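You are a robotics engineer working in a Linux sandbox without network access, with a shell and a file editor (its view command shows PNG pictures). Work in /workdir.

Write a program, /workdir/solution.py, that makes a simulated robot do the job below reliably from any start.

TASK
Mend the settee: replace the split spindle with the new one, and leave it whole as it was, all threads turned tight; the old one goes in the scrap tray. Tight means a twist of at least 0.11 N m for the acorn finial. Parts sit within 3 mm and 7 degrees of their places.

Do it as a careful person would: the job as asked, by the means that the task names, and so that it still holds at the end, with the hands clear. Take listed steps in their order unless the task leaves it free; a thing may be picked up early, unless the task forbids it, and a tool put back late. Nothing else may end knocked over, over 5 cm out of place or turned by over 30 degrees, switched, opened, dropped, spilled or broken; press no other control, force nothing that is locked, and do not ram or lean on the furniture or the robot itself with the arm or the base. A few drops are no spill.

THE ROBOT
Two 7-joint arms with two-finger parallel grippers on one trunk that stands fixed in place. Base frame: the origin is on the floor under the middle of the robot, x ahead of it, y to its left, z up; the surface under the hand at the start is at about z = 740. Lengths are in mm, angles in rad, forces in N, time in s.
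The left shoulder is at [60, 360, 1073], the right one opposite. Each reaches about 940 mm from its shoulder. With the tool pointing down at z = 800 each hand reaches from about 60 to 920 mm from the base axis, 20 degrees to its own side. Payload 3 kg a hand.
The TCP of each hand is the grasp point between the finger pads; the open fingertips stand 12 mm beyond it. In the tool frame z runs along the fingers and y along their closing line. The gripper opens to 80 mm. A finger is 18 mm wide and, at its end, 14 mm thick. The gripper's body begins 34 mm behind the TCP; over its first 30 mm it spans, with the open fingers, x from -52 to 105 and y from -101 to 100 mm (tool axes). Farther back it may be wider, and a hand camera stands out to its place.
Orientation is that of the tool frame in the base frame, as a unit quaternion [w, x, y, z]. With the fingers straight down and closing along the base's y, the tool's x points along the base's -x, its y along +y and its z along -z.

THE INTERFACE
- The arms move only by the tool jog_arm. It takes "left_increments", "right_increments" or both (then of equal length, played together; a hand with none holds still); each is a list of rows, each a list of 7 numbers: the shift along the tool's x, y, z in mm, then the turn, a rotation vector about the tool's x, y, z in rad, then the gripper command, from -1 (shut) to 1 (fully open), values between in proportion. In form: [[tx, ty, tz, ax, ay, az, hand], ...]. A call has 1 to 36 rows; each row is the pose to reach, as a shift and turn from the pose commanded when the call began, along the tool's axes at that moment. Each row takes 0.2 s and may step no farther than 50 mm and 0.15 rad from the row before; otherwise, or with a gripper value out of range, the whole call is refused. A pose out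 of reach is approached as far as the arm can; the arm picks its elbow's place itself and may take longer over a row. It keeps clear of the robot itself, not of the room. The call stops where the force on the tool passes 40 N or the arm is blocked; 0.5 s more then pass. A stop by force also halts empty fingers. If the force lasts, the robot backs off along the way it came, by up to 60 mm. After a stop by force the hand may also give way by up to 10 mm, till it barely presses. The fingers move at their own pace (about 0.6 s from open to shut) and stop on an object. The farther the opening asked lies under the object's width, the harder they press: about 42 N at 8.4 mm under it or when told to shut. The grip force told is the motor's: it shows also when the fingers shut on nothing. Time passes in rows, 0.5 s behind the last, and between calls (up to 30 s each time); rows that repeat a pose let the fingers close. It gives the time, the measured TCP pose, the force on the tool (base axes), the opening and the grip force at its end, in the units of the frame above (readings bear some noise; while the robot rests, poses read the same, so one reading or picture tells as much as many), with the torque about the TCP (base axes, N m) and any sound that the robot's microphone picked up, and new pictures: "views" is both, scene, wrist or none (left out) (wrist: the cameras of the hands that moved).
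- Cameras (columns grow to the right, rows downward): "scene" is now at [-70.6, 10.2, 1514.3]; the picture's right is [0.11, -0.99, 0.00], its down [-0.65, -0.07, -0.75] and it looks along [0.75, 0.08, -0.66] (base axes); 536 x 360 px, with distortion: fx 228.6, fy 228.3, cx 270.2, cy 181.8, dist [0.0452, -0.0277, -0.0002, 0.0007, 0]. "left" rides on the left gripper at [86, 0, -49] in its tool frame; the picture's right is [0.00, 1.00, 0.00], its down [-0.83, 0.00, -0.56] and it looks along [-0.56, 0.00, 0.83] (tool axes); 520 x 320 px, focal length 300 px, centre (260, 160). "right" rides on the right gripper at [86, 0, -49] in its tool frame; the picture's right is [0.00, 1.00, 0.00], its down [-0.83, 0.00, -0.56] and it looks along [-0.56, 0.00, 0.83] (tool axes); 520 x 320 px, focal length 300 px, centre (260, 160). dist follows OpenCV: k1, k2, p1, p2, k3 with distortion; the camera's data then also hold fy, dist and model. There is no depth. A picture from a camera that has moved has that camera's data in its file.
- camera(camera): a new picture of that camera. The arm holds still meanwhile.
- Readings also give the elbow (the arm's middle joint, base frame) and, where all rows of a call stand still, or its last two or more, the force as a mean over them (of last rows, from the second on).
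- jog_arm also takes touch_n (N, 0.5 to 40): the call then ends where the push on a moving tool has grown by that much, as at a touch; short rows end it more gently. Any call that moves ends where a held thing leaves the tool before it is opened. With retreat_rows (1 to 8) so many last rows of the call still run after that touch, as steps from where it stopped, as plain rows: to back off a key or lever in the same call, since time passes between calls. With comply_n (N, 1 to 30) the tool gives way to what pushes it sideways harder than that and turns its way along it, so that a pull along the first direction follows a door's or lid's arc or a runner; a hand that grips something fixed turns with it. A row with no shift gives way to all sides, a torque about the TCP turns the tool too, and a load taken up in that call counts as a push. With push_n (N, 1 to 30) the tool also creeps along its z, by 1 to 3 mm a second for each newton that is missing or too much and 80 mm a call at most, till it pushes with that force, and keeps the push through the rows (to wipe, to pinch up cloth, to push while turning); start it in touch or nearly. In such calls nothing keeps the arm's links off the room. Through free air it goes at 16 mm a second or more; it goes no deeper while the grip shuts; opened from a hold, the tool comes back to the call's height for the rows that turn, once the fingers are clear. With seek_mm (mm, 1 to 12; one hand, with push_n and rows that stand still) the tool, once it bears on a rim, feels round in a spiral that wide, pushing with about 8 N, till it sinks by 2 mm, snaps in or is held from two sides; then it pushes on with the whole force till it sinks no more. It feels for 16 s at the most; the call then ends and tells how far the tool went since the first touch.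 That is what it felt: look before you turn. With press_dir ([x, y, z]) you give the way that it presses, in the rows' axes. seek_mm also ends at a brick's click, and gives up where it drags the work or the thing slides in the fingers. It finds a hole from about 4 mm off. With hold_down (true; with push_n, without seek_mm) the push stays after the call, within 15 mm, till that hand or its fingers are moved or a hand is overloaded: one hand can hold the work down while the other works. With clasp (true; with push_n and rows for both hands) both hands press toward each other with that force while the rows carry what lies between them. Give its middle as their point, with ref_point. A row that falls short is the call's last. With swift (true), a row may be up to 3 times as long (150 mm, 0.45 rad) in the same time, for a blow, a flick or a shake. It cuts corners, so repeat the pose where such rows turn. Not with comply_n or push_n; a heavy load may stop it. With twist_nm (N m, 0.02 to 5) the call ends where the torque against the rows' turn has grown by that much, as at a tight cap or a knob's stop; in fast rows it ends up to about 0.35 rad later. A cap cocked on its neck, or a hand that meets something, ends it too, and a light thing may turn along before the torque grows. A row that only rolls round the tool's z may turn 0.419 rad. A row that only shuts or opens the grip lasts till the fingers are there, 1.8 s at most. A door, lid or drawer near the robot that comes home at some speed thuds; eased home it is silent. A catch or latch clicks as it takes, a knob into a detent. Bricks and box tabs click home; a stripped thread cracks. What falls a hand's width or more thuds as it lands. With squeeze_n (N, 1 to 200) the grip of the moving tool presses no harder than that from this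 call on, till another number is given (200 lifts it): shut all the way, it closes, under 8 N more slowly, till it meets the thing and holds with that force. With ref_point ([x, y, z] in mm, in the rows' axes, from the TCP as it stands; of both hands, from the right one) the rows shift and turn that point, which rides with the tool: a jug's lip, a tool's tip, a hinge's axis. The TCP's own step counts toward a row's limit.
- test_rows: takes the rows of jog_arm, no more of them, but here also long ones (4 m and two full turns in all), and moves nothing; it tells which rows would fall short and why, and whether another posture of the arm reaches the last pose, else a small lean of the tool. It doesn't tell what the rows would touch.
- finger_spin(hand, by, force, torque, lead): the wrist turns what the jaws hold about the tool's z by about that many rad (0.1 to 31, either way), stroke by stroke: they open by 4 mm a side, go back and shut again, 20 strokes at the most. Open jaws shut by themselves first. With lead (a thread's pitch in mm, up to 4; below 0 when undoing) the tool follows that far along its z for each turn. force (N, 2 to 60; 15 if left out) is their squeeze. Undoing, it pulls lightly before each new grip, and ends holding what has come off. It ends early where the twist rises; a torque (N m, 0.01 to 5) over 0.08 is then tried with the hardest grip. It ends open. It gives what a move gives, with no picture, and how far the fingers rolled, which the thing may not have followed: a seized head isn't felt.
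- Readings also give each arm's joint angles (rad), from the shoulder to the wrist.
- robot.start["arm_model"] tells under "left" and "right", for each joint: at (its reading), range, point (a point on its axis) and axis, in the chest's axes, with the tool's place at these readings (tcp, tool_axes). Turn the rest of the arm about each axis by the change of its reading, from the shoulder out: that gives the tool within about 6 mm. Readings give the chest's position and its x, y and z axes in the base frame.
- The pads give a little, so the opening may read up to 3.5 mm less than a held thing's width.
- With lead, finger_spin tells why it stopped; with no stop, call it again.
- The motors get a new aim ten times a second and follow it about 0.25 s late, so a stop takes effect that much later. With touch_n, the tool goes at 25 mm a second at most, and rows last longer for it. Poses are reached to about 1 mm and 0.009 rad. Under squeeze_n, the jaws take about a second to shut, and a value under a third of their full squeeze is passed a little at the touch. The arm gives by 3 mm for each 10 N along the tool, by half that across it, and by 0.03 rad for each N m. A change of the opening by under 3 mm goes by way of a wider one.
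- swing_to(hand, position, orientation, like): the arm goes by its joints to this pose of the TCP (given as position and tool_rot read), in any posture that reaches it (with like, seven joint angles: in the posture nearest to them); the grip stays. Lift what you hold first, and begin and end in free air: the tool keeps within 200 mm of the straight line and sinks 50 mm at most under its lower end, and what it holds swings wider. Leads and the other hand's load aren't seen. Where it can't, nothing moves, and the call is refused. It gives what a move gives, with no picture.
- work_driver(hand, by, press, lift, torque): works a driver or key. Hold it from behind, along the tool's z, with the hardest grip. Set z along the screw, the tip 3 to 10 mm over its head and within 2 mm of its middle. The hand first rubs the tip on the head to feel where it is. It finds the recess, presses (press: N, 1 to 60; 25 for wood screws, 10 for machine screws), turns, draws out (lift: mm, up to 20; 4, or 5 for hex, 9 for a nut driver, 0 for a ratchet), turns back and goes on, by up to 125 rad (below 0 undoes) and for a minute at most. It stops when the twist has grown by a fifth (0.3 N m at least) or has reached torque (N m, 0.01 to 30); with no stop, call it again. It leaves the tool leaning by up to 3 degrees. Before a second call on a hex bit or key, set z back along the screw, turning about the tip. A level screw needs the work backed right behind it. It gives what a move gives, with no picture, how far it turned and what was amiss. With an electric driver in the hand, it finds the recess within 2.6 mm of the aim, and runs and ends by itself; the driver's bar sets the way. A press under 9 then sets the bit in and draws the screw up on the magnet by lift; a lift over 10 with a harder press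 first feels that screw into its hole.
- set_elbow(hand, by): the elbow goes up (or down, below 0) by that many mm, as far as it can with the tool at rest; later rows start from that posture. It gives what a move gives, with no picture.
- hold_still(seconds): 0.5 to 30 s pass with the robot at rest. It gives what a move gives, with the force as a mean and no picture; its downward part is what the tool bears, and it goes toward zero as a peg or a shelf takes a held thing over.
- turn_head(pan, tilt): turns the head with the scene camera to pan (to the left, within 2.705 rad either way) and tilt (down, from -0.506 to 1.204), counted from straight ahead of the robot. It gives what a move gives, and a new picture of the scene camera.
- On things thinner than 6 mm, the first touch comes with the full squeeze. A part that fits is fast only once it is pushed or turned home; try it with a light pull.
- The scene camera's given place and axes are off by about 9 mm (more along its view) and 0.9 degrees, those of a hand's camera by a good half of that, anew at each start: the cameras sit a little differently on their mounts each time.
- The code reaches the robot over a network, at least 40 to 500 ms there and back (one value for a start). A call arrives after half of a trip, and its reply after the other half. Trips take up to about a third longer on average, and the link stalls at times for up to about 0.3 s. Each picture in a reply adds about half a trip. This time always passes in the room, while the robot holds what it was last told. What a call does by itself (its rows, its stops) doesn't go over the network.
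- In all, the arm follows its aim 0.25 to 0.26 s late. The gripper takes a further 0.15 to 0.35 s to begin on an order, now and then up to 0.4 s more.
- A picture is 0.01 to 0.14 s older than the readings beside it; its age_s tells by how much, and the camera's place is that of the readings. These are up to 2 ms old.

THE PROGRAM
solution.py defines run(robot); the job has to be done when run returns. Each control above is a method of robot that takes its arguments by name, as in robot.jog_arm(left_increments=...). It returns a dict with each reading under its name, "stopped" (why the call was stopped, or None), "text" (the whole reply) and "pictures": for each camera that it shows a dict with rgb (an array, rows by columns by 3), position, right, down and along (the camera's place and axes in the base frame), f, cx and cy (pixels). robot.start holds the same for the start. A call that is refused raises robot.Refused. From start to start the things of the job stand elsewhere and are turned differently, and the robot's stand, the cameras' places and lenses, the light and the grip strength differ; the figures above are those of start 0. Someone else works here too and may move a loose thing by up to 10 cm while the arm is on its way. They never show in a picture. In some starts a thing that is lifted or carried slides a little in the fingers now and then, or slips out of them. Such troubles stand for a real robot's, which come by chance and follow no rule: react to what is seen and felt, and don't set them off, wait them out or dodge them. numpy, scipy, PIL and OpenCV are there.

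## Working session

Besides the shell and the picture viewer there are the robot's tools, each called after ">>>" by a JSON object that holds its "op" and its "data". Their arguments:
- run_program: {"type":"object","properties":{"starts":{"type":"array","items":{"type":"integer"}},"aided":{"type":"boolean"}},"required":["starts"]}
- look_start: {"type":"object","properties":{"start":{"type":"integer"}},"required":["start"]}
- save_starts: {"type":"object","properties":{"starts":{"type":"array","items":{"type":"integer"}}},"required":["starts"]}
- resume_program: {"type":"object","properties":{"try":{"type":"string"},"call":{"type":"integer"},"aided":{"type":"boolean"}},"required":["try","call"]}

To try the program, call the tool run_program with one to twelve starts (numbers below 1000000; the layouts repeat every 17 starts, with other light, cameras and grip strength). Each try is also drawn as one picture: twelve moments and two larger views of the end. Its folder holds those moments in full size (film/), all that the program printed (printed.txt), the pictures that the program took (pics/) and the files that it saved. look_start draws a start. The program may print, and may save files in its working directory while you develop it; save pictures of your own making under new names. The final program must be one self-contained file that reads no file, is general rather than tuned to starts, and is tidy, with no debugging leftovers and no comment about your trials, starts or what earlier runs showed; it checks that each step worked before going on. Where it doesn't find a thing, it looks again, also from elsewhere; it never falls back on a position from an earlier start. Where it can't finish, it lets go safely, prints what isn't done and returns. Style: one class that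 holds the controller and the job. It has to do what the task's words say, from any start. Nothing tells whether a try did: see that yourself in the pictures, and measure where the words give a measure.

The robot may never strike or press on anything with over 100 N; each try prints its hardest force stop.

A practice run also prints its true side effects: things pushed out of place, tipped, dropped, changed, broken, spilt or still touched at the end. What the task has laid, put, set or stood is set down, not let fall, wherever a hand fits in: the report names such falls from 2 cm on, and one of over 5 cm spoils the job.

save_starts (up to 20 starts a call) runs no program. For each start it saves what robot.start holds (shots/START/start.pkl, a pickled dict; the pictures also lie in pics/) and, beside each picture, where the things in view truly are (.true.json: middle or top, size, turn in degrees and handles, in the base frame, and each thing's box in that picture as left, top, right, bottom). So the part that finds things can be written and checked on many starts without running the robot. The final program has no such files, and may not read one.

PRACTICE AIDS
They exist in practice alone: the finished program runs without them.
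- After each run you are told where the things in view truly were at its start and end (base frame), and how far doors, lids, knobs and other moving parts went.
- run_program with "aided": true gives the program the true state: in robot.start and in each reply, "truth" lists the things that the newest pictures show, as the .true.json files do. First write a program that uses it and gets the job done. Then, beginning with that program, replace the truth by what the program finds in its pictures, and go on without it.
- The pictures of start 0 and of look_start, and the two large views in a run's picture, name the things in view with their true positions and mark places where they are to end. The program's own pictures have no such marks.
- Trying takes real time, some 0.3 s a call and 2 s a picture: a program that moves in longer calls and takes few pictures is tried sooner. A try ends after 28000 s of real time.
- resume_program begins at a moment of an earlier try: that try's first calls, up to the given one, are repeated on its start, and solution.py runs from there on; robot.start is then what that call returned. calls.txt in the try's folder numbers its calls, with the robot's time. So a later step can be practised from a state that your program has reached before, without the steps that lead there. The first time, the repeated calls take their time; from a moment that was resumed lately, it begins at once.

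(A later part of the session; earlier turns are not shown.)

```bash
cd /workdir; cat src/f_control.py src/g_find.py
```

```text
# ---------------------------------------------------------------------------- the job

TABLE = 740.0
HOMES = {hand: tool_at((400, -500 * sign, 1160), 0.85 * sign) for hand, sign in SIDES.items()}
HOVER = 60          # the hand waits this far from a grasp while it takes its last look
CLUTTER = 40        # the height allowed for things on the table that are not in the model
BERTH = 28          # the room kept around everything while travelling
REACH = 775         # from the shoulder, with the fingers straight down over a finial
WOUND = 2.55        # the wrist rolls this far to either side in a stroke
TIGHT = 0.135       # N m, with a margin over the twist that the finials need
ATTEMPTS = 6        # at each step
SWUNG = 0.9         # the arm rest stands aside by this angle

# Spreads: how far a thing may be from where it is thought to be (shifts, then turns).
SLID = (6, 6, 0, 0, 0, 0.04)
RISEN = (0, 0, 3, 0, 0, 0)
HINGED = (0.5, 0.5, 2, 0.05, 0.02, 0.1)
MOUNT = (4, 4, 4, 0.01, 0.01, 0.01)


class Mender:
    """The controller of both arms, a model of the things on the table, and the job."""

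    def __init__(self, robot):
        self.robot, self.now = robot, robot.start
        self.arms = robot.start["arm_model"]
        self.aims = {hand: self.tool(hand) for hand in HANDS}
        self.grips = {hand: 1.0 for hand in HANDS}
        self.hand = "right"         # the one that is at work
        self.holder = None          # the other one, while it holds the settee down
        self.table = TABLE
        self.poses = {f"{camera} camera": np.eye(4) for camera in ("scene", *HANDS)}
        self.parents = {}           # for each known thing: "settee", a hand, or None for the table
        self.sign = 0               # the side of the split spindle
        self.arm_rest = self.bobbin = self.finial = self.far_finial = self.socket = None
        self.first_place = None     # where the settee belongs
        self.failures = 0           # of the step under way; each makes the choices more varied
        self.chance = np.random.default_rng(0)
        self.sheet = []             # the instruction sheet behind the work, as an obstacle

    # ------------------------------------------------------------------------ moving

    def call(self, control, **arguments):
        self.now = getattr(self.robot, control)(**arguments)
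        return self.now["stopped"]

    def tool(self, hand):
        w, x, y, z = self.now[f"{hand}_tool_rot"]
        return frame(self.now[f"{hand}_position"], Rotation.from_quat([x, y, z, w]).as_matrix())

    def opening(self, hand):
        return self.now[f"{hand}_opening"]

    def chest(self):
        return frame(self.now["chest position"], np.transpose(self.now["chest axes"]))

    def from_shoulder(self, hand, point):
        return point - apply(self.chest(), self.arms[hand]["point"][0])

    def solve(self, hand, poses):
        return inverse(self.arms[hand], inv(self.chest()) @ np.reshape(poses, (-1, 4, 4)))

    def play(self, rows, **options):
        """Run rows of the working hand; False if they were stopped or fell short."""
        hand = self.hand
        stopped = self.call("jog_arm", **{f"{hand}_increments": np.array(rows).tolist()}, **options)
        arrived = not stopped and "out of reach" not in self.now["text"]
        self.aims[hand] = self.aims[hand] @ nudge(rows[-1][:6]) if arrived else self.tool(hand)
        self.grips[hand] = rows[-1][6]
        return arrived

    def glide(self, *poses, step=30, **options):
        """Move the tool in straight lines through the poses; False if it was stopped."""
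        path = [self.aims[self.hand]]
        for pose in poses:
            start, move = path[-1], change(path[-1], pose)
            count = int(max(norm(move[:3]), norm(move[3:]) * 250) / step) + 1
            path += [start @ nudge(move * k / count) for k in range(1, count + 1)]
        return all(self.play([[*change(self.aims[self.hand], pose), self.grips[self.hand]]
                              for pose in path[first:first + 36]], **options)
                   for first in range(1, len(path), 36))

    def settle(self, pose):
        """Move to a pose, and work off what the arm falls short by."""
        for _ in range(4):
            if not self.glide(pose, step=15):
                raise RuntimeError("the hand was stopped on its way")
            error = change(pose, self.tool(self.hand))
            if norm(error[:3]) < 0.6 and norm(error[3:]) < 0.006:
                return
            self.aims[self.hand] = pose @ nudge(0.6 * error)

    def grip(self, opening):
        self.play([[0, 0, 0, 0, 0, 0, opening / 40 - 1]])

    def wrist(self):
        """How far the wrist is rolled about the tool's z, from the middle of its range."""
        model = self.arms[self.hand]
        sense = np.sign(np.dot(model["axis"][6], model["tool_axes"][2]))
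        return sense * (self.now[f"{self.hand}_joint angles"][6] - np.mean(model["range"][6]))

    def roll(self, angle, lead=PITCH, **options):
        """Turn the shut fingers clockwise, following a thread; False if that was stopped."""
        return self.play(rolls(angle, lead, -1), **options)

    def regrip(self, wrist):
        """Loosen the fingers round a finial, wind the wrist to an angle, and shut them again."""
        rows = [[0, 0, 0, 0, 0, 0, 0]] + rolls(wrist - self.wrist(), 0, 0)
        if not self.play(rows + [[*rows[-1][:6], -1]]) or not 23 < self.opening(self.hand) < 30:
            raise RuntimeError("the fingers did not close on the finial")

    def room(self, hand, q, balls, obstacles):
        """The tool poses at some joint angles, and the gap of each ball of the hand and forearm."""
        points, axes, tools = forward(self.arms[hand], q)
        forearm = np.hstack([np.linspace(points[:, 3], points[:, 5], 5, axis=1),
                             points[:, 5:6] + axes[:, 5:6] * [[-78], [78]]])
        forearm, tools = apply(self.chest(), forearm), self.chest() @ tools
        centres = balls[:, :3] @ tools[:, :3, :3].transpose(0, 2, 1) + tools[:, None, :3, 3]
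        return tools, gaps(np.hstack([centres, forearm]), np.append(balls[:, 3], [65] * 4 + [56, 52, 52]), obstacles)

    def rate(self, hand, options, opening, costs, without=(), clutter=0, least=1.5):
        """The costs of options, each a run of tool poses; infinite where the hand can't follow."""
        options = np.array(options)
        count, length = options.shape[:2]
        q, ease = self.solve(hand, options)
        ease = ease.reshape(count, length).min(1)
        smooth = (np.abs(np.diff(q.reshape(count, length, 7), axis=1)) < 1.3).all((1, 2))
        able = (ease > 0.12) & smooth
        effort = np.full(count, np.inf)
        if able.any():
            gap = self.room(hand, q[np.repeat(able, length)], hand_balls(opening),
                            self.obstacles(hand, without, clutter))[1].reshape(able.sum(), -1)
            tight = (np.clip(1 - gap / (least + 20), 0, 1) ** 3).sum(1) / length
            strain = np.clip(1 - ease[able] / 0.6, 0, 1) ** 2
            effort[able] = np.where(gap.min(1) > least, tight + 3 * strain, np.inf)
        across = np.maximum(SIDES[hand] * options[:, -1, 1, 3] - 100, 0) / 150
        return (costs + effort + across + 0.2 * (hand != self.hand)
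                + 0.4 * self.failures * self.chance.random(count))

    def choose(self, options, opening, costs=0.0, hands=None, **limits):
        """Put the hand to work that has the cheapest option, and give that option's number."""
        hands = hands or self.free_hands()
        totals = np.array([self.rate(hand, options, opening, costs, **limits) for hand in hands])
        if not np.isfinite(totals).any():
            raise RuntimeError("no hand can get there")
        which, number = np.unravel_index(totals.argmin(), totals.shape)
        self.use(hands[which])
        return number

    def route(self, goal):
        """Joint angles and tool poses to swing through, clear of everything, up to a goal."""
        hand = self.hand
        held = [piece._replace(pose=inv(self.tool(hand)) @ piece.pose)
                for piece in self.pieces(self.held())]
        balls = np.vstack([hand_balls(self.opening(hand)), balls_of(held)])
        obstacles = self.obstacles(hand, self.held(), CLUTTER)
        poses, middle = [self.tool(hand), goal], self.poses.get("settee", np.eye(4))[:3, 3]
        poses += [frame(distance * way) @ pose for pose in poses for distance in (50, 130, 250)
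                  for way in (UP, -pose[:3, 2], unit(unit((pose[:3, 3] - middle) * (1, 1, 0)) + UP))]
        poses += [tool_at((480, -150 * SIDES[hand], 1170), 0)] + ([] if held else [HOMES[hand]])
        q, ease = self.solve(hand, poses)
        if ease[1] < 0:
            raise RuntimeError("the place is out of reach")
        q[0] = self.now[f"{hand}_joint angles"]
        needs = np.full(len(q), float(BERTH))
        needs[:2] = np.minimum(self.room(hand, q[:2], balls, obstacles)[1].min(1) - 2, BERTH)

        @lru_cache(None)
        def clear(a, b, widening):
            way = np.linspace(q[a], q[b], int(np.abs(q[a] - q[b]).max() / 0.05) + 8)
            tools, gap = self.room(hand, way, balls, obstacles)
            path = tools[:, :3, 3]
            need = np.minimum(needs[a] + widening * norm(path - path[0], axis=1),
                              needs[b] + widening * norm(path - path[-1], axis=1))
            bulge = norm(path - np.linspace(path[0], path[-1], len(path)), axis=1).max()
            return ((gap.min(1) >= np.minimum(need, BERTH)).all() and bulge < 180
                    and path[:, 2].min() > path[[0, -1], 2].min() - 35)

        stops = [k for k in range(2, len(q)) if ease[k] > 0.1]
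        places = np.array(poses)[:, :3, 3]
        lengths = norm(q[:, None] - q, axis=2) + norm(places[:, None] - places, axis=2) / 200 + 1
        ways = [(0, *between, 1) for count in range(4) for between in permutations(stops, count)]
        ways.sort(key=lambda way: lengths[way[:-1], way[1:]].sum())
        for widening, way in product((0.08, 0.025, 0), ways):
            if all(clear(a, b, widening) for a, b in zip(way, way[1:])):
                return [(q[k], poses[k]) for k in way[1:]]
        raise RuntimeError("there is no free way for the arm")

    def go(self, goal):
        """Travel to a pose in free air."""
        if (np.abs(change(self.tool(self.hand), goal)) < (1, 1, 1, 0.01, 0.01, 0.01)).all():
            return
        for q, pose in self.route(goal):
            x, y, z, w = Rotation.from_matrix(pose[:3, :3]).as_quat().tolist()
            stopped = self.call("swing_to", hand=self.hand, position=pose[:3, 3].tolist(),
                                orientation=[w, x, y, z], like=q.tolist())
            self.aims[self.hand] = self.tool(self.hand)
            if stopped:
                raise RuntimeError(stopped)

    def free_hands(self):
        return [self.hand] if self.holder or self.held() else HANDS

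    def use(self, hand):
        """Change over to a hand, if the other one is free to go home."""
        if hand != self.hand and hand in self.free_hands():
            self.go(HOMES[self.hand])
            self.hand = hand

    # ------------------------------------------------------------------------ the model

    def base_of(self, parent, poses):
        return self.tool(parent) if parent in HANDS else poses.get(parent, np.eye(4))

    def where(self, name, poses=None):
        poses = poses or self.poses
        return self.base_of(self.parents[name], poses) @ poses[name]

    def note(self, name, pose, parent=None):
        """Record a thing's pose (base frame), and what it moves with."""
        self.poses[name], self.parents[name] = inv(self.base_of(parent, self.poses)) @ pose, parent

    def held(self):
        return [name for name, parent in self.parents.items() if parent == self.hand]

    def fitted(self):
        return ["settee"] + [name for name, parent in self.parents.items() if parent == "settee"]

    def pieces(self, names, poses=None):
        places = {name: self.where(name, poses) for name in names}
        return [Piece(name, shape, paint, place @ offset) for name, place in places.items()
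                for shape, paint, offset in PARTS[name]]

    def others(self, names, poses=None):
        return self.pieces([name for name in self.parents if name not in names], poses)

    def obstacles(self, hand, without=(), clutter=0):
        """The known things, the table, the other hand, and the unknown room around the work."""
        wide, tall = (-3000, 3000), (0, self.table + 255)
        blocks = [plank(wide, wide, (0, self.table + clutter) if self.parents else tall)]
        if self.parents:
            corners = vertices(self.others([]))
            low, high = corners.min(0), corners.max(0)
            blocks.append(plank((high[0] + (160 if self.sheet else 75), 3000), wide, tall))
            for margin, heights in ((200, (0, self.table + 110)), (400, tall)):
                blocks += [plank(wide, (high[1] + margin, 3000), heights),
                           plank(wide, (-3000, low[1] - margin), heights)]
        other = self.tool(other_hand(hand)) if hand == self.hand else HOMES[self.hand]
        return (self.others(without) + self.sheet + hand_pieces(other)
                + [Piece("room", block, HIDDEN, np.eye(4)) for block in blocks])

    # ------------------------------------------------------------------------ looking

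    def picture(self, camera=None):
        camera = camera or self.hand
        picture, blinds = self.robot.camera(camera=camera)["pictures"][camera], []
        if camera in HANDS:
            half = self.opening(camera) / 2
            blinds = [Piece("finger", plank((-12, 12), (side * (half - 2), side * (half + 32)), (-45, 14)),
                            HIDDEN, self.tool(camera)) for side in (-1, 1)]
        if self.holder:
            blinds += hand_pieces(self.tool(other_hand(camera)))
        return make_view(f"{camera} camera", picture, blinds)

    def look(self, target, distance, heading, dip):
        """A picture of a point, from as near to the wished viewpoint as the hand gets."""
        tweaks = lattice([0, 0.3, 0.7], [0, -0.4, 0.4, -0.9, 0.9, -1.5, 1.5], [0, -0.2, -0.55, 0.25, 0.55])
        poses = [viewpoint(target, distance * (1 + far), heading + aside, np.clip(dip + down, 0.15, 1.5))
                 for far, aside, down in tweaks]
        eyes = np.array([apply(pose, CAMERA_AT) for pose in poses])
        hidden = first_hits(eyes, target - eyes, self.others(self.held()))[1] < 0.8
        costs = np.abs(tweaks) @ (2, 1, 2) + 1.5 * hidden
        self.go(poses[self.choose([[pose] for pose in poses], self.opening(self.hand), costs,
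                                  [self.hand], without=self.held(), clutter=CLUTTER, least=BERTH)])
        view = self.picture()
        return view._replace(blinds=view.blinds + [piece._replace(paint=HIDDEN)
                                                   for piece in self.pieces(self.held())])

    def look_around(self, target, distance, *angles):
        """Pictures from (heading, dip) pairs, the headings counted from the arm's own bearing."""
        bearing = heading_of(self.from_shoulder(self.hand, target))
        return [self.look(target, distance, bearing + aside, dip) for aside, dip in angles]

    def mounted(self, views, poses=None):
        return [view._replace(pose=view.pose @ (poses or self.poses)[view.camera]) for view in views]

    def refit(self, views, spreads, reaches=(14, 7, 4, 2)):
        """Correct the poses of things, or the mounts of cameras, by some views."""
        table = np.array(list(spreads.values()), float)
        absent = [name for name in self.held() if name not in spreads]

        def corrected(x):
            moves, poses = np.zeros_like(table), dict(self.poses)
            moves[table > 0] = x
            for name, move in zip(spreads, moves):
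                T = poses[name]
                poses[name] = (T @ nudge(move) if self.parents.get(name) == "settee"
                               else frame(T[:3, 3] + move[:3], turn(*move[3:]) @ T[:3, :3]))
            return poses

        def build(x):
            poses = corrected(x)
            return self.others(absent, poses), self.mounted(views, poses)

        fit = fit_model(build, table[table > 0], reaches)
        self.poses = corrected(fit.x)
        return fit

    def search(self, views, marks, places, turns, without, count=1):
        return peaks(self.mounted(views), marks, places, turns,
                     self.others([*without, *self.held()]), count)

    def table_places(self, step):
        places = lattice(np.arange(260, 940, step), np.arange(-520, 520, step), [self.table])
        return places[gaps(places, 0, self.sheet) > 0]

    def overviews(self):
        """Fresh pictures of the whole table, of its parts from other places, and under the settee."""
        for hand in sorted(HANDS, key=lambda hand: hand != self.hand):
            self.use(hand)
            self.go(HOMES[self.hand])
        yield [self.picture(camera) for camera in ("scene", *HANDS)]
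        for x, y in ((700, 0), (600, -250), (600, 250), (420, 0)):
            self.use("left" if y > 0 else "right")
            yield self.look_around(np.array([x, y, self.table]), 480, (-0.5, 1.1), (0.5, 1.3))
        if self.parents:
            yield [self.look_at_settee((0, 0, 15), 330, aside, 0.35) for aside in (-0.6, 0.6, 1.3)]

    # ------------------------------------------------------------------------ finding things

    def follow_settee(self, views, spreads=None):
        """Fit the settee to wide views, with a search if it has moved far; False if that fails."""
        spreads, before = {"settee": SLID, **(spreads or {})}, dict(self.poses)
        for span in (0, 130):
            if span:
                places = places_around(before["settee"][:3, 3], span, 6.5)
                [(_, pose)] = self.search(views, SETTEE_MARKS, places,
                                          [turn(z=a) for a in np.arange(72) * np.pi / 36], self.fitted())
                self.note("settee", pose)
            if match(self.refit(views, spreads), "settee", "crest rail") > 0.6:
                if self.first_place is not None and norm((self.poses["settee"] - before["settee"])[:3, 3]) > 35:
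                    self.first_place = self.poses["settee"] @ inv(before["settee"]) @ self.first_place
                return True
            self.poses = dict(before)
        return False

    def find_settee(self):
        """Find the settee and calibrate both hand cameras on it; gives the views taken."""
        self.parents, self.sheet = {}, []
        for views in self.overviews():
            [(score, pose)] = self.search(views, SETTEE_MARKS, self.table_places(16),
                                          [turn(z=a) for a in np.arange(24) * np.pi / 12], [])
            if score > 0.6:
                break
        else:
            raise RuntimeError("the settee is nowhere to be seen")
        self.note("settee", pose)
        for name, seat in SEATS.items():
            self.note(name, pose @ seat, "settee")
        standing, views = (6, 6, 3, 0, 0, 0.04), []
        for hand, sign in SIDES.items():
            self.use(hand)
            wide = self.look_around(apply(self.where("settee"), (0, 0, 130)), 350,
                                    (-0.6 * sign, 0.9), (0, 1.35), (0.8 * sign, 0.75))
            if not self.follow_settee(wide, {"settee": standing, f"{hand} camera": MOUNT}):
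                raise RuntimeError("what was seen is not the settee")
            views += wide + [self.look_at_settee((105 * sign, 40, 200), 160, 0.4 * sign, 0.6),
                             self.look_at_settee((105 * sign, -30, 110), 170, 0.8 * sign, 0.35)]
        fit = self.refit(views, {"settee": standing, "left camera": MOUNT, "right camera": MOUNT},
                         (6, 4, 2, 2))
        if match(fit, "settee", "crest rail") < 0.65:
            raise RuntimeError("the views of the settee do not agree")
        self.table = self.where("settee")[2, 3]
        return views

    def find_sheet(self, views):
        places = lattice(np.arange(650, 1100, 8), np.arange(-400, 600, 25), [self.table])
        [(score, pose)] = self.search(views, SHEET_MARKS, places,
                                      [turn(z=a) for a in np.arange(-5, 6) * 0.05], [])
        if score > 0.25:
            self.sheet = [Piece("sheet", SHEET, HIDDEN, pose @ frame((-10, 0, 0)) @ SHEET_LEAN)]

    def facing(self):
        """The heading of someone who stands before the settee."""
        return heading_of(self.where("settee")[:3, 1])

    def look_at_settee(self, point, distance, aside, dip):
        return self.look(apply(self.where("settee"), point), distance, self.facing() + aside, dip)

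    def blueness(self, views, name):
        """How blue a spindle looks, where the views show it."""
        pieces, values = self.others([]), []
        for view in self.mounted(views):
            pixels = project(view, apply(self.where(name), lattice([0], [0], range(-9, 10, 3))))
            pixels = pixels[in_picture(view, pixels, 3)]
            hits = first_hits(view.pose[:3, 3], rays(view, pixels), pieces + view.blinds)[0]
            own = [0 <= hit < len(pieces) and pieces[hit].name == name for hit in hits]
            values.extend(sample(view.cues["blue"], pixels[own]))
        if len(values) < 3:
            raise RuntimeError(f"the {name} is hidden")
        return np.mean(values)

    def find(self, name, views=None):
        """Find a loose thing: in the views given or near its last place, then anywhere."""
        if views is None:
            last = np.append(self.where(name)[:2, 3], self.table)
            self.nearer_hand(last)
            views = self.look_around(last, 380, (-0.4, 1.1), (0.5, 1.25))
        tried = []
        for seen in chain([views], self.overviews()):
            for score, guess in self.guesses(seen, name):
                if score > 0.2 and all(norm(guess[:3, 3] - place) > 30 for place in tried):
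                    if self.examine(name, guess):
                        return
                    tried.append(guess[:3, 3])
        raise RuntimeError(f"the {name} is nowhere to be seen")

    def guesses(self, views, name):
        """Scores and poses for a loose thing: the likeliest on the table, then one on the seat."""
        if name == "scrap tray":
            return self.search(views, TRAY_MARKS, self.table_places(8),
                               [turn(z=a) for a in np.arange(12) * np.pi / 12], [name], 3)
        seat = apply(self.where("settee"), lattice(range(-114, 115, 6), range(-48, 49, 6), [SEAT_TOP]))
        on_table = self.search_part(views, name, self.table_places(6), 3)
        return ([guess for guess in on_table if guess[0] > on_table[0][0] - 0.35]
                + self.search_part(views, name, seat)[:1])

    def search_part(self, views, name, places, count=1):
        """Scores and poses, the best first, for a part that rests on one of some places."""
        support = "settee" if places[0, 2] > self.table + 50 else "scrap tray"
        return sorted((guess for height, R in attitudes(name) for guess in self.search(
            views, MARKS[name], places + height * UP, [R], [name, support], count)),
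            key=lambda guess: -guess[0])

    def nearer_hand(self, point):
        self.use(min(HANDS, key=lambda hand: norm(self.from_shoulder(hand, point))
                     + 100 * (hand != self.hand)))

    def examine(self, name, guess):
        """Take a closer look at what may be a loose thing, and note it; False if it is not."""
        self.nearer_hand(guess[:3, 3])
        self.note(name, guess)
        if name == "scrap tray":
            return self.follow_tray(self.look_around(guess[:3, 3], 340, (0, 1.3)))
        views = self.look_around(guess[:3, 3], 230, (-0.55, 0.75), (0, 1.35), (0.55, 0.75))
        guesses = self.search_part(views, name, places_around(self.foot_of(name), 36, 3))
        share, best = 0, guess
        for score, pose in guesses:
            if share > 0.75 or score < max(guesses[0][0] - 0.15, 0.25):
                break
            self.note(name, pose)
            play = 0.12 * self.lies(name)
            found = match(self.refit(views, {name: (6, 6, 2, play, play, play)}, (7, 4, 2)), name)
            if found > share:
                share, best = found, self.where(name)
        self.note(name, best)
        return share > 0.55

    def foot_of(self, name):
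        """The point under a thing's origin, level with its lowest part."""
        return np.append(self.where(name)[:2, 3], vertices(self.pieces([name]))[:, 2].min())

    def lies(self, name):
        return abs(self.where(name)[2, 2]) < 0.9

    def follow_tray(self, views):
        """Correct the place of the tray by some views; False if it is not about there."""
        guess = self.where("scrap tray")
        turns = [turn(z=a) @ guess[:3, :3] for a in np.arange(-6, 7) * 0.05]
        [(score, pose)] = self.search(views, TRAY_MARKS, places_around(guess[:3, 3], 30, 2), turns,
                                      ["scrap tray"])
        if score > 0.35:
            self.note("scrap tray", pose)
        return score > 0.35

    def free_spots(self, name):
        """Bare places on the table, near the settee, where a part can wait; the best first."""
        middle = apply(self.where("settee"), (100 * self.sign, -120, 0))
        views = self.mounted(self.look_around(middle, 480, (-0.4, 1.2), (0.4, 1.35)))
        places = places_around(middle, 270, 30)
        bare = sweep(views, SPOT_MARKS, places, [np.eye(3)], self.others([]))[0]
        apart = gaps(places + 20 * UP, 0, self.others([name]))
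        good = (bare > bare.max() - 0.12) & (bare > 0.6) & (apart > 80)
        if not good.any():
            raise RuntimeError(f"there is no free place for the {name}")
        costs = (norm(places - self.where(name)[:3, 3], axis=1) / 200
                 - 5 * bare - np.minimum(apart, 140) / 60)
        return places[good][np.argsort(costs[good])[:90]]

    def survey(self):
        views = self.find_settee()
        blue = {word: self.blueness(views, f"{word} spindle") for word in SIDES}
        split, sound = sorted(blue, key=blue.get)
        if blue[sound] - blue[split] < 0.4:
            raise RuntimeError("it is unclear which spindle is split")
        self.sign, self.socket = SIDES[split], SEATS[f"{split} spindle"]
        self.arm_rest, self.bobbin = f"{split} arm rest", f"{split} bobbin"
        self.finial, self.far_finial = f"{split} finial", f"{sound} finial"
        self.note("split spindle", self.where(f"{split} spindle"), "settee")
        del self.parents[f"{split} spindle"]
        self.first_place = self.where("settee")
        self.find_sheet(views)
        self.find("scrap tray", views)
        self.find("new spindle", views)
```

```bash
cd /workdir; cat src/h_handle.py
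```

```text
    def review(self):
        """Look the settee over, and bring the places of its movable parts up to date."""
        views = [self.look_at_settee((30 * self.sign, 0, 130), 340, 0.2 * self.sign, 0.85)]
        if not self.follow_settee(views):
            views = self.look_around(self.where("settee")[:3, 3], 520, (-0.4, 1.0), (0.4, 1.3))
            if not self.follow_settee(views):
                raise RuntimeError("the settee is not to be found")
        views.append(self.look_at_settee((105 * self.sign, -10, 160), 220, 0.8 * self.sign, 0.45))
        play = {"settee": SLID, "crest rail": (0, 0, 3, 0, 0.03, 0), self.bobbin: RISEN,
                self.arm_rest: HINGED, self.finial: RISEN, self.far_finial: RISEN,
                "new spindle": (0.5, 0.5, 3, 0.02, 0.02, 0)}
        fit = self.refit(views, {name: play[name] for name in play if name in self.fitted()})
        if match(fit, "settee", "crest rail") < 0.6:
            raise RuntimeError("the settee has moved")
        return fit

    def astray(self, name, point=(0, 0, 0)):
        """How far a point of a fitted part is from its proper place, in the settee's axes."""
        seat = SEATS.get(name, self.socket)
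        return apply(self.poses[name], point) - apply(seat, point)

    # ------------------------------------------------------------------------ handling

    def pick_grasp(self, name, poses, opening, costs=0.0, onward=None, hands=None):
        """Choose a hand and one of some tool poses on a thing; gives that in its frame, or None.

        onward(grasp) gives the tool poses that would put it where it is to go, and their costs.
        """
        runs = [[backed(pose, distance) for distance in (HOVER, 30, 0)] for pose in poses]
        grasps, later, totals = inv(self.where(name)) @ np.array(poses), {}, {}
        for hand in hands or self.free_hands():
            rates = self.rate(hand, runs, opening, costs, [name])
            for k in np.flatnonzero(np.isfinite(rates)):
                kind = hand, tuple(grasps[k, 2, :3].round(2))
                if onward and kind not in later:
                    goals, fees = onward(right_way_up(name, grasps[k]))
                    later[kind] = self.rate(hand, descents(goals), opening, fees, [name], least=3).min()
                totals[hand, k] = rates[k] + later.get(kind, 0)
        if min(totals.values(), default=np.inf) == np.inf:
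            return None
        hand, k = min(totals, key=totals.get)
        self.use(hand)
        return grasps[k]

    def reach_for(self, name, grasp, opening):
        """Bring the open fingers round a thing, with a last look at it on the way."""
        if grasp is None:
            raise RuntimeError(f"no hand can get at the {name}")
        self.grip(opening)
        self.go(backed(self.where(name) @ grasp, HOVER))
        mover = self.parents[name] or name
        spreads = {mover: SLID} if mover == "settee" or self.lies(name) else {name: (6, 6, 0, 0, 0, 0)}
        if name == self.arm_rest:
            spreads[name] = HINGED
        fit = self.refit([self.picture()], spreads)
        if match(fit, mover) < 0.55 or fit.found[name] < 0.35 * fit.expected[name] - 2:
            raise RuntimeError(f"the {name} is not where it was")
        pose = self.where(name) @ grasp
        self.settle(backed(pose, 35))
        if not self.glide(pose, touch_n=5):
            raise RuntimeError(f"the fingers met something on their way to the {name}")

    def take(self, name, width):
        self.grip(0)
        if not width - 4.5 < self.opening(self.hand) < width + 2:
            raise RuntimeError(f"the fingers did not close on the {name}")
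        self.note(name, self.where(name), self.hand)
        self.poses[name] = inv(right_way_up(name, self.grasp_on(name)))

    def pick_up(self, name, onward, leans=(0.3, 0.45, 0.6, 0.15), hands=None, aside=0.0):
        """Lift a loose part, in a grasp that suits what comes next; False if there is none.

        A lying part is taken across its axis, or with the hand turned aside from that.
        """
        place = self.where(name)
        if self.lies(name):
            point, leans = self.foot_of(name) + 17.5 * UP, (-0.85, -0.7, -0.4, 0, 0.25, 0.45)
            headings = heading_of(place[:3, 2]) + aside + np.array([0, np.pi])
        else:
            point, headings = apply(place, 6 * UP * ("spindle" in name)), COMPASS
        poses = [tool_at(point, *way) for way in lattice(headings, leans)]
        costs = np.tile(0.15 * np.arange(len(leans)), len(headings))
        width = np.ptp(vertices(self.pieces([name])) @ poses[0][:3, 1])
        opening = min(width + 14, 80)
        grasp = self.pick_grasp(name, poses, opening, costs, onward, hands)
        if grasp is not None:
            self.reach_for(name, grasp, opening)
            self.take(name, width)
            self.carry(raised(self.aims[self.hand], HOVER + 20))
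        return grasp is not None

    def fetch(self, name, onward, **options):
        """Pick up a loose part; as long as it rests badly for what comes next, move it first."""
        for _ in range(6):
            if self.pick_up(name, onward, **options):
                return
            self.move_aside(name)
        raise RuntimeError(f"there is no good grasp on the {name}")

    def move_aside(self, name):
        """Take a loose part to a free spot; if it can't be got at, move the settee off it."""
        def clear_of(settee):
            return norm(np.maximum(np.abs(apply(inv(settee), foot)[:2]) - (122, 56), 0))

        spots, foot = self.free_spots(name), self.foot_of(name)
        for aside in (0, np.pi / 2, np.pi / 4, -np.pi / 4)[:4 if "finial" in name else 2]:
            if self.pick_up(name, partial(self.restings, name, spots[::4]), aside=aside):
                return self.set_down(name, spots)
        apart = clear_of(self.where("settee"))
        if foot[2] > self.table + 50 or apart > 125:
            raise RuntimeError(f"no hand can get at the {name}")
        self.shift_settee(lambda settee: clear_of(settee) > max(apart + 40, 85), name)
        self.find(name)

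    def carry(self, *poses, **options):
        """Glide with a thing in the fingers, and make sure that it is still there."""
        arrived = self.glide(*poses, **options)
        self.check_hold()
        return arrived

    def check_hold(self):
        if self.opening(self.hand) < 9:
            raise RuntimeError(f"the {self.held()[0]} slipped out of the fingers")

    def let_go(self, name, opening, parent=None):
        self.note(name, self.where(name), parent)
        self.grip(opening)
        self.glide(backed(self.aims[self.hand], HOVER))

    def grasp_on(self, name):
        return inv(self.poses[name])

    def see_in_hand(self, name, spreads=None):
        """Measure how the held thing sits in the fingers, and with it what else is asked for."""
        self.check_hold()
        self.poses[name][1, 3] = 0
        view = self.picture()
        return view, self.refit([view], {name: (2, 0.3, 2, 0, 0.03, 0), **(spreads or {})})

    def restings(self, name, spots, grasp):
        """Tool poses, and costs, that set a part on a spot: as upright as may be, and easy to retake."""
        leans = np.arange(-17, 10) * 0.05
        rests = np.array(FINIAL_TILTS if "finial" in name else [np.pi / 2])
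        tilts = np.arccos(np.clip([tool_at(UP, 0, lean)[2, :3] @ grasp[2, :3] for lean in leans], -1, 1))
        off = np.abs(tilts[:, None] - rests)
        costs = (4 * rests + off + 20 * (off > 0.33)).min(1)
        best = costs.argmin()
        poses = touchdowns(name, grasp, lattice(COMPASS[::2], [leans[best]]))
        retakes = [tool_at(18 * UP, heading_of(pose[:3, :3] @ grasp[2, :3]), -0.85) if tilts[best] > 0.8
                   else tool_at(20 * UP, heading) for pose, heading in zip(poses, COMPASS[::2])]
        runs = [[frame(spot) @ backed(pose, distance) for distance in (HOVER, 0)]
                for spot in spots for pose in retakes]
        later = np.minimum(self.rate(self.hands_for(self.finial)[0], runs, 42, 0.0, [name]), 5)
        return ([frame(spot) @ pose for spot in spots for pose in poses],
                costs[best] + later + 0.003 * np.arange(len(runs)))

    def set_down(self, name, spots):
        """Set the held part on one of some spots of the table, and see how it has come to rest."""
        poses, costs = self.restings(name, spots, self.grasp_on(name))
        opening = min(self.opening(self.hand) + 15, 80)
        pose = poses[self.choose(descents(poses), opening, costs, without=[name], least=3)]
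        self.go(raised(pose, HOVER))
        if not self.carry(raised(pose, 12), touch_n=3):
            raise RuntimeError("something is in the way on the table")
        if self.carry(raised(pose, -8), step=2, touch_n=2.5):
            raise RuntimeError("the table was not felt")
        self.let_go(name, opening)
        if not self.examine(name, self.where(name)):
            self.find(name)

    def seatings(self, name, grasp):
        """Tool poses, and costs, that hold a part at its seat; a finial has to be in line."""
        place = apply(self.where("settee"), SEATS.get(name, self.socket)[:3, 3])
        asides = np.arange(28) * np.pi / 14
        askew = "finial" in name and grasp[2, 2] > -0.99
        return ([upright_over(grasp, place, self.facing() + aside) for aside in asides],
                np.inf if askew else 0.3 * (1 - np.cos(asides)))

    def layings(self, name, grasp):
        """Tool poses, and costs, that lay a part in the tray, flat enough to settle without a fall."""
        poses = touchdowns(name, grasp, lattice(COMPASS, np.arange(-5, 3) * 0.15))
        steep = np.abs(poses[:, 2, :3] @ grasp[2, :3])
        return (frame(apply(self.where("scrap tray"), 4.5 * UP)) @ poses,
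                np.where(steep < 0.62, 2 * steep, np.inf))

    def aim_at(self, name, height):
        """Hold a part upright over its seat on the settee, by sight; gives the pose that seats it."""
        def seating():
            return self.seatings(name, self.grasp_on(name))[0][number]

        poses, costs = self.seatings(name, self.grasp_on(name))
        number = self.choose(descents(poses), self.opening(self.hand) + 15, costs, without=[name])
        self.go(raised(seating(), HOVER))
        for up in (HOVER, height):
            self.settle(raised(seating(), up))
            _, fit = self.see_in_hand(name, {"settee": SLID})
            if match(fit, "settee", "crest rail") < 0.55:
                raise RuntimeError("the settee is not where it was")
        return seating()

    def feel_in(self, pose, depth):
        """Lower the held thing to a pose; where it meets the rim of its hole, try all round."""
        for offset in ((0, 0, 0), *ring(2.5, count=6)[[0, 2, 4, 1, 3, 5]]):
            aim = frame(offset) @ pose
            self.settle(raised(aim, depth + 3))
            self.carry(raised(aim, -6), step=2, touch_n=13)
            if self.tool(self.hand)[2, 3] < pose[2, 3] + 3:
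                return
            self.carry(raised(self.aims[self.hand], 5))
        raise RuntimeError("it did not go into its hole")

    def move_settee(self, move):
        """Lift the settee a little by its crest rail, and shift it by a motion of the table plane."""
        rail = self.where("crest rail")
        grasps = [tool_at((0, 0, 4), *way) for way in lattice([0, np.pi], [-0.3, -0.45])]
        runs = [[backed(rail @ grasp, HOVER), rail @ grasp, move @ rail @ grasp] for grasp in grasps]
        self.reach_for("crest rail", grasps[self.choose(runs, 44, without=self.fitted())], 44)
        self.grip(0)
        if not 17 < self.opening(self.hand) < 24:
            raise RuntimeError("the fingers did not close on the crest rail")
        start, tool = self.aims[self.hand], self.tool(self.hand)
        self.glide(raised(start, 5), raised(move @ start, 5), move @ start, step=4)
        self.note("settee", self.tool(self.hand) @ inv(tool) @ self.where("settee"))
        place = self.where("settee")
        self.note("settee", frame((*place[:2, 3], self.table), turn(z=heading_of(place[:3, 0]))))
        self.grip(44)
        self.glide(backed(self.aims[self.hand], HOVER))
        self.review()

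    def shift_settee(self, suits, over=None):
        """Move the settee to the nearest free place that suits; it may pass over one thing."""
        place = self.where("settee")
        corners = lattice([-125, -60, 0, 60, 125], [-56, 0, 56], [10, 70])
        goals = [frame(place[:3, 3] + (x, y, 0), turn(z=a) @ place[:3, :3])
                 for x, y, a in lattice(range(-160, 1, 4), range(-160, 161, 8), np.arange(-3, 4) * 0.05)]
        goals.sort(key=lambda goal: norm(apply(goal, corners) - apply(place, corners)))
        around = self.others([*self.fitted(), over])
        for goal in goals:
            if suits(goal) and gaps(apply(goal, corners), 0, around).min() > 15:
                return self.move_settee(goal @ inv(place))
        raise RuntimeError("there is no room to move the settee")

    def hands_for(self, finial):
        """The hand on a finial's side of the table, and the other one."""
        across = self.where("settee")[1, 0] * SEATS[finial][0, 3]
        return HANDS if across > 0 else HANDS[::-1]

    def hold_settee(self, finial):
        """Keep the settee from turning along with a finial: the idle hand clasps the other one."""
        worker, self.holder = self.hands_for(finial)
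        name = self.far_finial if finial == self.finial else self.finial
        place, post = (apply(self.where("settee"), SEATS[end][:3, 3]) for end in (name, finial))
        ways = lattice([0, -0.25, 0.25], [0.45, 0.3, 0.15])
        poses = [tool_at(self.where(name)[:3, 3], heading_of(post - place) + aside, lean)
                 for aside, lean in ways]
        apart = hand_gaps(poses, 48, [Piece("hand", HAND_SWEEP, HIDDEN, tool_at(post, 0))])
        self.hand = self.holder
        self.reach_for(name, self.pick_grasp(name, poses, 48, np.where(apart > 30, -apart / 30, np.inf)), 48)
        self.grip(31)
        self.hand = worker

    def release_settee(self):
        if self.holder:
            self.hand = self.holder
            self.grip(48)
            self.glide(backed(self.aims[self.hand], HOVER + 30), touch_n=15)
            self.go(HOMES[self.hand])
            self.hand, self.holder = other_hand(self.hand), None

    def reach_for_finial(self, name):
        poses = [tool_at(self.where(name)[:3, 3], heading) for heading in COMPASS]
        self.reach_for(name, self.pick_grasp(name, poses, 48, hands=self.hands_for(name)[:1]), 48)

    def centre_on(self, name):
        """Note that turning a finial has drawn its post under the hand."""
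        drift = self.tool(self.hand)[:3, 3] - apply(self.where("settee"), SEATS[name][:3, 3])
        self.note("settee", frame(drift * (1, 1, 0)) @ self.where("settee"))
        self.note(name, self.where("settee") @ raised(SEATS[name], drift[2]), "settee")

    def leave_finial(self, name):
        """Draw back from a finial that was turned, and see how high it stands on its post."""
        self.centre_on(name)
        self.grip(48)
        self.release_settee()
        self.glide(backed(self.aims[self.hand], HOVER))
        view = self.look_at_settee(SEATS[name][:3, 3] * (0.7, 1, 0.75), 270, 0, 0.65)
        if not (self.follow_settee([view]) and match(self.refit([view], {name: RISEN}), name) > 0.5):
            raise RuntimeError(f"the {name} is not seen on its post")
        return self.astray(name)[2]

    def turn_tight(self, name):
        """Run a finial down its thread in quick strokes, then turn it slowly till it is tight."""
        self.hold_settee(name)
        for _ in range(14):
            if self.wrist() > WOUND - 0.5 or self.grips[self.hand] > -1:
                self.regrip(-WOUND)
            if self.roll(WOUND - self.wrist(), twist_nm=0.07):
                continue
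            if self.wrist() > WOUND - 0.4:
                self.regrip(WOUND - 1.5)
            twists = []
            while len(twists) < 2 or (len(twists) < 8 and np.mean(twists[-2:]) > 0.05):
                self.roll(0.065)
                twists.append(self.now[f"{self.hand}_ft_torque"][2])
                if len(twists) > 3 and np.mean(twists[-3:]) > TIGHT:
                    if self.leave_finial(name) > 1.5:
                        raise RuntimeError("it is tight but not screwed home")
                    return
        raise RuntimeError("it does not get tight")

    def arm_rest_at(self, swing, lift=None, tilt=None):
        """A pose of the arm rest on its post; by default, one that passes over the spindle's tip."""
        lift = np.interp(swing, (0.6, 0.8), (10.5, 4)) if lift is None else lift
        tilt = np.interp(swing, (0.6, 0.8), (0.044, 0)) if tilt is None else tilt
        return self.where("settee") @ raised(SEATS[self.arm_rest], lift) @ frame(
            R=turn(z=self.sign * swing) @ turn(x=-tilt))

    def swing(self):
        return self.sign * heading_of(self.poses[self.arm_rest][:3, 0])

    def swing_arm_rest(self, goal):
        """Take the arm rest, lift it and swing it round its post; gives the grasp on it."""
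        def path():
            return [self.arm_rest_at(first, tilt=0), *map(self.arm_rest_at, np.linspace(first, goal, 10))]

        first = self.swing()
        spindles = [name for name in self.fitted() if "spindle" in name]
        grasps = [tool_at((0, -out, 7 + 2 * lean), np.pi / 2, lean) for out, lean in
                  ((72, 0.2), (76, 0.1), (70, 0.3), (79, 0), (70, 0.42), (62, 0.42), (60, 0.55))]
        poses = self.where(self.arm_rest) @ np.array(grasps)
        costs = np.where(hand_gaps(poses, 44, self.pieces(spindles)) > 1, 0.1 * np.arange(7), np.inf)
        runs = [[backed(pose, HOVER), *(np.array(path()) @ grasp)] for pose, grasp in zip(poses, grasps)]
        grasp = grasps[self.choose(runs, 44, costs, without=[self.arm_rest, *spindles])]
        self.reach_for(self.arm_rest, grasp, 44)
        self.settle(self.where(self.arm_rest) @ grasp)
        self.take(self.arm_rest, 26)
        if not self.carry(*[pose @ grasp for pose in path()], step=7, touch_n=9):
            raise RuntimeError("the arm rest is stuck")
        self.poses[self.bobbin] = raised(SEATS[self.bobbin], 10.5 * (goal == 0))
        self.poses["crest rail"] = raised(SEATS["crest rail"], 5) @ frame(R=turn(y=-0.04 * self.sign))
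        return grasp
```

```bash
cd /workdir; cat src/i_steps.py
```

```text
    # ------------------------------------------------------------------------ the steps

    def bring_near(self):
        """If a finial is out of reach from above, shift the settee by as little as will do."""
        def farthest(place):
            return max(norm(self.from_shoulder(self.hands_for(name)[0], apply(place, SEATS[name][:3, 3]))[:2])
                       for name in (self.finial, self.far_finial))

        if farthest(self.where("settee")) > REACH:
            self.shift_settee(lambda place: farthest(place) < REACH - 15)
        if farthest(self.where("settee")) > REACH:
            raise RuntimeError("a finial is still out of reach")

    def ease_far_finial(self):
        """A little play at this end lets the crest rail tilt."""
        self.bring_near()
        self.reach_for_finial(self.far_finial)
        self.hold_settee(self.far_finial)
        for _ in range(1 if self.astray(self.far_finial)[2] > 0.7 else 2):
            self.regrip(WOUND)
            self.roll(-2 * WOUND)
        if self.leave_finial(self.far_finial) < 1.2:
            raise RuntimeError("it did not come loose")

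    def unscrew(self, name):
        """Undo a finial stroke by stroke, till a light pull brings it away."""
        self.reach_for_finial(name)
        self.hold_settee(name)
        rise = self.astray(name)[2]
        while rise < 12:
            self.regrip(WOUND)
            self.roll(-2 * WOUND)
            rise += PITCH * WOUND / np.pi
            start = self.aims[self.hand]
            if rise > 6.5:
                if self.glide(raised(start, 6), step=2, touch_n=2):
                    self.centre_on(name)
                    self.note(name, self.where(name), self.hand)
                    self.release_settee()
                    self.carry(raised(self.aims[self.hand], 40))
                    return
                self.glide(start)
        raise RuntimeError(f"the {name} does not come off")

    def take_finial_off(self):
        name = self.finial
        if self.parents[name] is None:
            self.find(name)
            if self.foot_of(name)[2] > self.table + 50 or self.in_tray(name):
                self.move_aside(name)
        elif self.held():
            self.set_down(name, self.free_spots(name))
        else:
            self.bring_near()
            spots = self.free_spots(name)
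            self.unscrew(name)
            self.set_down(name, spots)

    def swing_arm_rest_out(self):
        self.review()
        if self.swing() < SWUNG - 0.15:
            grasp = self.swing_arm_rest(SWUNG)
            self.carry(self.arm_rest_at(SWUNG, 0) @ grasp, step=2, touch_n=4)
            self.let_go(self.arm_rest, 44, "settee")
            if match(self.review(), self.arm_rest) < 0.5 or self.swing() < SWUNG - 0.15:
                raise RuntimeError("it does not stand aside")

    def scrap_split_spindle(self):
        name = "split spindle"
        if self.failures:
            self.find("scrap tray")
        if self.parents[name] == "settee":
            poses = [tool_at(apply(self.where(name), 6 * UP), self.facing() + aside, lean)
                     for aside, lean in lattice(np.arange(-4, 5) * 0.25, [0.45, 0.6, 0.3])]
            costs = np.tile([0, 0.1, 0.4], 9)
            self.reach_for(name, self.pick_grasp(name, poses, 36, costs, partial(self.layings, name)), 36)
            self.take(name, 19)
            if not self.carry(raised(self.aims[self.hand], 16), touch_n=5):
                raise RuntimeError("it does not come out")
            self.carry(raised(self.aims[self.hand], 44))
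        elif not self.held():
            self.find(name)
            if not self.in_tray(name):
                self.fetch(name, partial(self.layings, name))
        if self.held():
            self.lay_in_tray(name)
            if not (self.examine(name, self.where(name)) and self.in_tray(name)):
                raise RuntimeError("it is not seen in the tray")

    def in_tray(self, name):
        return (np.abs(change(self.where("scrap tray"), self.where(name))[:2]) < (58, 43)).all()

    def lay_in_tray(self, name):
        poses, costs = self.layings(name, self.grasp_on(name))
        opening = min(self.opening(self.hand) + 15, 80)
        pose = poses[self.choose(descents(poses), opening, costs, without=[name], least=3)]
        self.go(raised(pose, HOVER + 40))
        view, tray = self.see_in_hand(name)[0], self.where("scrap tray")
        if not self.follow_tray([view]):
            raise RuntimeError("the tray is not where it was")
        pose = frame((self.where("scrap tray") - tray)[:3, 3]) @ pose
        self.carry(raised(pose, 35))
        self.carry(raised(pose, -4), touch_n=2)
        if self.tool(self.hand)[2, 3] > pose[2, 3] + 10:
            raise RuntimeError("something is in the way at the tray")
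        self.note(name, self.where(name))
        self.grip(opening)
        self.glide(raised(self.aims[self.hand], HOVER + 20))

    def fit_new_spindle(self):
        name = "new spindle"
        if self.held() and self.failures > 2:
            self.set_down(name, self.free_spots(name))
        elif self.parents[name] is None and self.failures:
            self.find(name)
        if self.parents[name] is None:
            self.fetch(name, partial(self.seatings, name))
        if self.held():
            self.feel_in(self.aim_at(name, TENON + 10), TENON)
            self.let_go(name, 36, "settee")
            self.poses[name] = self.socket.copy()
        if match(self.review(), name) < 0.4 or self.astray(name)[2] > 2.5:
            raise RuntimeError("it does not stand in the seat")

    def swing_arm_rest_home(self):
        if self.parents["new spindle"] != "settee":
            self.swing_arm_rest_out()
            self.fit_new_spindle()
        grasp = self.swing_arm_rest(0)
        self.see_in_hand(self.arm_rest, {"settee": SLID, "new spindle": (0.5, 0.5, 0, 0.02, 0.02, 0)})
        grasp = inv(self.poses[self.arm_rest])
        self.settle(self.arm_rest_at(0) @ grasp)
        self.carry(self.arm_rest_at(0, tilt=0) @ grasp, self.arm_rest_at(0, -2, 0) @ grasp, step=2, touch_n=6)
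        self.let_go(self.arm_rest, 44, "settee")
        self.poses[self.bobbin] = SEATS[self.bobbin].copy()
        self.review()
        if norm(self.astray(self.arm_rest, (0, -80, 0))) > 2.5:
            raise RuntimeError("it does not sit on the spindle")

    def press_rail_down(self):
        end = np.array([105 * self.sign, 0, 0])
        if self.astray("crest rail", end)[2] > 1.2:
            poses = [self.where("crest rail") @ tool_at((78 * self.sign, 0, 27), heading, lean)
                     for heading in (0, np.pi) for lean in (0, -0.2, 0.2)]
            grasp = self.pick_grasp("crest rail", poses, 0, 0.5 * np.array([0, 1, 1, 0, 1, 1]))
            self.reach_for("crest rail", grasp, 0)
            above = self.aims[self.hand]
            self.glide(raised(above, -20), step=3, touch_n=10)
            self.glide(raised(above, 45))
            self.poses["crest rail"] = SEATS["crest rail"].copy()
            self.grip(48)
            self.review()
            if self.astray("crest rail", end)[2] > 2:
                raise RuntimeError("it stays up")

    def put_finial_on(self):
        name = self.finial
        if self.held():
            self.set_down(name, self.free_spots(name))
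        elif self.parents[name] is None and self.failures:
            self.find(name)
        if self.parents[name] is None:
            self.bring_near()
            self.fetch(name, partial(self.seatings, name), leans=[0], hands=self.hands_for(name)[:1])
        elif self.failures % 2:
            self.reach_for_finial(name)
        else:
            self.unscrew(name)
        if self.held():
            self.set_on_post(name)
        self.turn_tight(name)

    def set_on_post(self, name):
        """Lower the held finial onto its post, with the wrist wound back for the first stroke."""
        place = apply(self.aim_at(name, 22), self.poses[name][:3, 3])
        if abs(self.poses[name][0, 3]) > 4 or abs(self.poses[name][0, 2]) > 0.07:
            raise RuntimeError("it sits askew in the fingers")
        self.roll(-WOUND - self.wrist(), 0)
        pose = upright_over(self.grasp_on(name), place, heading_of(self.aims[self.hand][:3, 1]) - np.pi / 2)
        self.settle(raised(pose, 12))
        if self.carry(pose, step=2, touch_n=4):
            raise RuntimeError("the post was not felt")
        self.note(name, self.where(name), "settee")

    def tighten_far_finial(self):
        self.review()
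        self.bring_near()
        self.reach_for_finial(self.far_finial)
        self.turn_tight(self.far_finial)

    def put_settee_back(self):
        place = self.where("settee")
        off = change(self.first_place, place)
        if norm(off[:2]) > 25 or abs(off[5]) > 0.25:
            self.move_settee(self.first_place @ inv(place))

    def inspect(self):
        fit = self.review()
        for name in (self.finial, self.far_finial, "crest rail", self.bobbin, self.arm_rest, "new spindle"):
            if (self.parents[name] != "settee" or fit.found[name] < 0.3 * fit.expected[name]
                    or norm(self.astray(name, body_of(name).mean(0))) > 3):
                raise RuntimeError(f"the {name} is not in its place")

    def stand_down(self):
        """Set down whatever is still held, and take the hand clear."""
        for name in self.held():
            self.set_down(name, self.free_spots(name))
        self.go(HOMES[self.hand])

    # ------------------------------------------------------------------------ the whole job

    def withdraw(self):
        """Draw the hand back from whatever it was at; a loose part that it holds comes along."""
        self.release_settee()
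        for name in self.held():
            if name == self.arm_rest:
                self.note(name, self.where(name), "settee")
            elif self.opening(self.hand) < 9:
                self.give_up_for_lost(name)
        if self.held():
            self.glide(raised(self.aims[self.hand], HOVER), touch_n=8)
        else:
            self.grip(min(max(self.opening(self.hand) + 16, 36), 48))
            self.glide(backed(self.aims[self.hand], HOVER), touch_n=8)

    def give_up_for_lost(self, name):
        """Note that a part has fallen, to somewhere about below its last place."""
        self.note(name, frame((*self.where(name)[:2, 3], self.table), turn(y=np.pi / 2)))

    def take_stock(self):
        """Look the settee over, and see whether a part has come off it."""
        fit = self.review()
        for name in (self.finial, "split spindle", "new spindle"):
            if name in self.fitted() and fit.found[name] < 0.2 * fit.expected[name] - 3:
                self.give_up_for_lost(name)

    def attempt(self, text, step):
        """Carry out a step, with fresh looks and other choices after any trouble."""
        for self.failures in range(ATTEMPTS):
            try:
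                if self.failures:
                    self.withdraw()
                if self.failures and step not in (self.survey, self.withdraw, self.stand_down):
                    self.take_stock()
                step()
                return True
            except (RuntimeError, self.robot.Refused) as trouble:
                print(f"Trying to {text}: {trouble}")
        return False

    def mend(self):
        steps = self.steps()
        while steps and self.attempt(*steps[0]):
            del steps[0]
        if steps:
            self.attempt("let go", self.withdraw)
        self.attempt("take the hands clear", self.stand_down)
        print("Not done: " + "; ".join(text for text, _ in steps) if steps else "The settee is mended.")

    def steps(self):
        return [("find the parts", self.survey),
                ("ease the far finial", self.ease_far_finial),
                ("take the near finial off", self.take_finial_off),
                ("swing the arm rest aside", self.swing_arm_rest_out),
                ("put the split spindle in the scrap tray", self.scrap_split_spindle),
                ("fit the new spindle", self.fit_new_spindle),
                ("put the arm rest back", self.swing_arm_rest_home),
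                ("press the crest rail down", self.press_rail_down),
                ("screw the near finial on", self.put_finial_on),
                ("tighten the far finial", self.tighten_far_finial),
                ("put the settee back", self.put_settee_back),
                ("check the settee", self.inspect)]


def run(robot):
    Mender(robot).mend()
```

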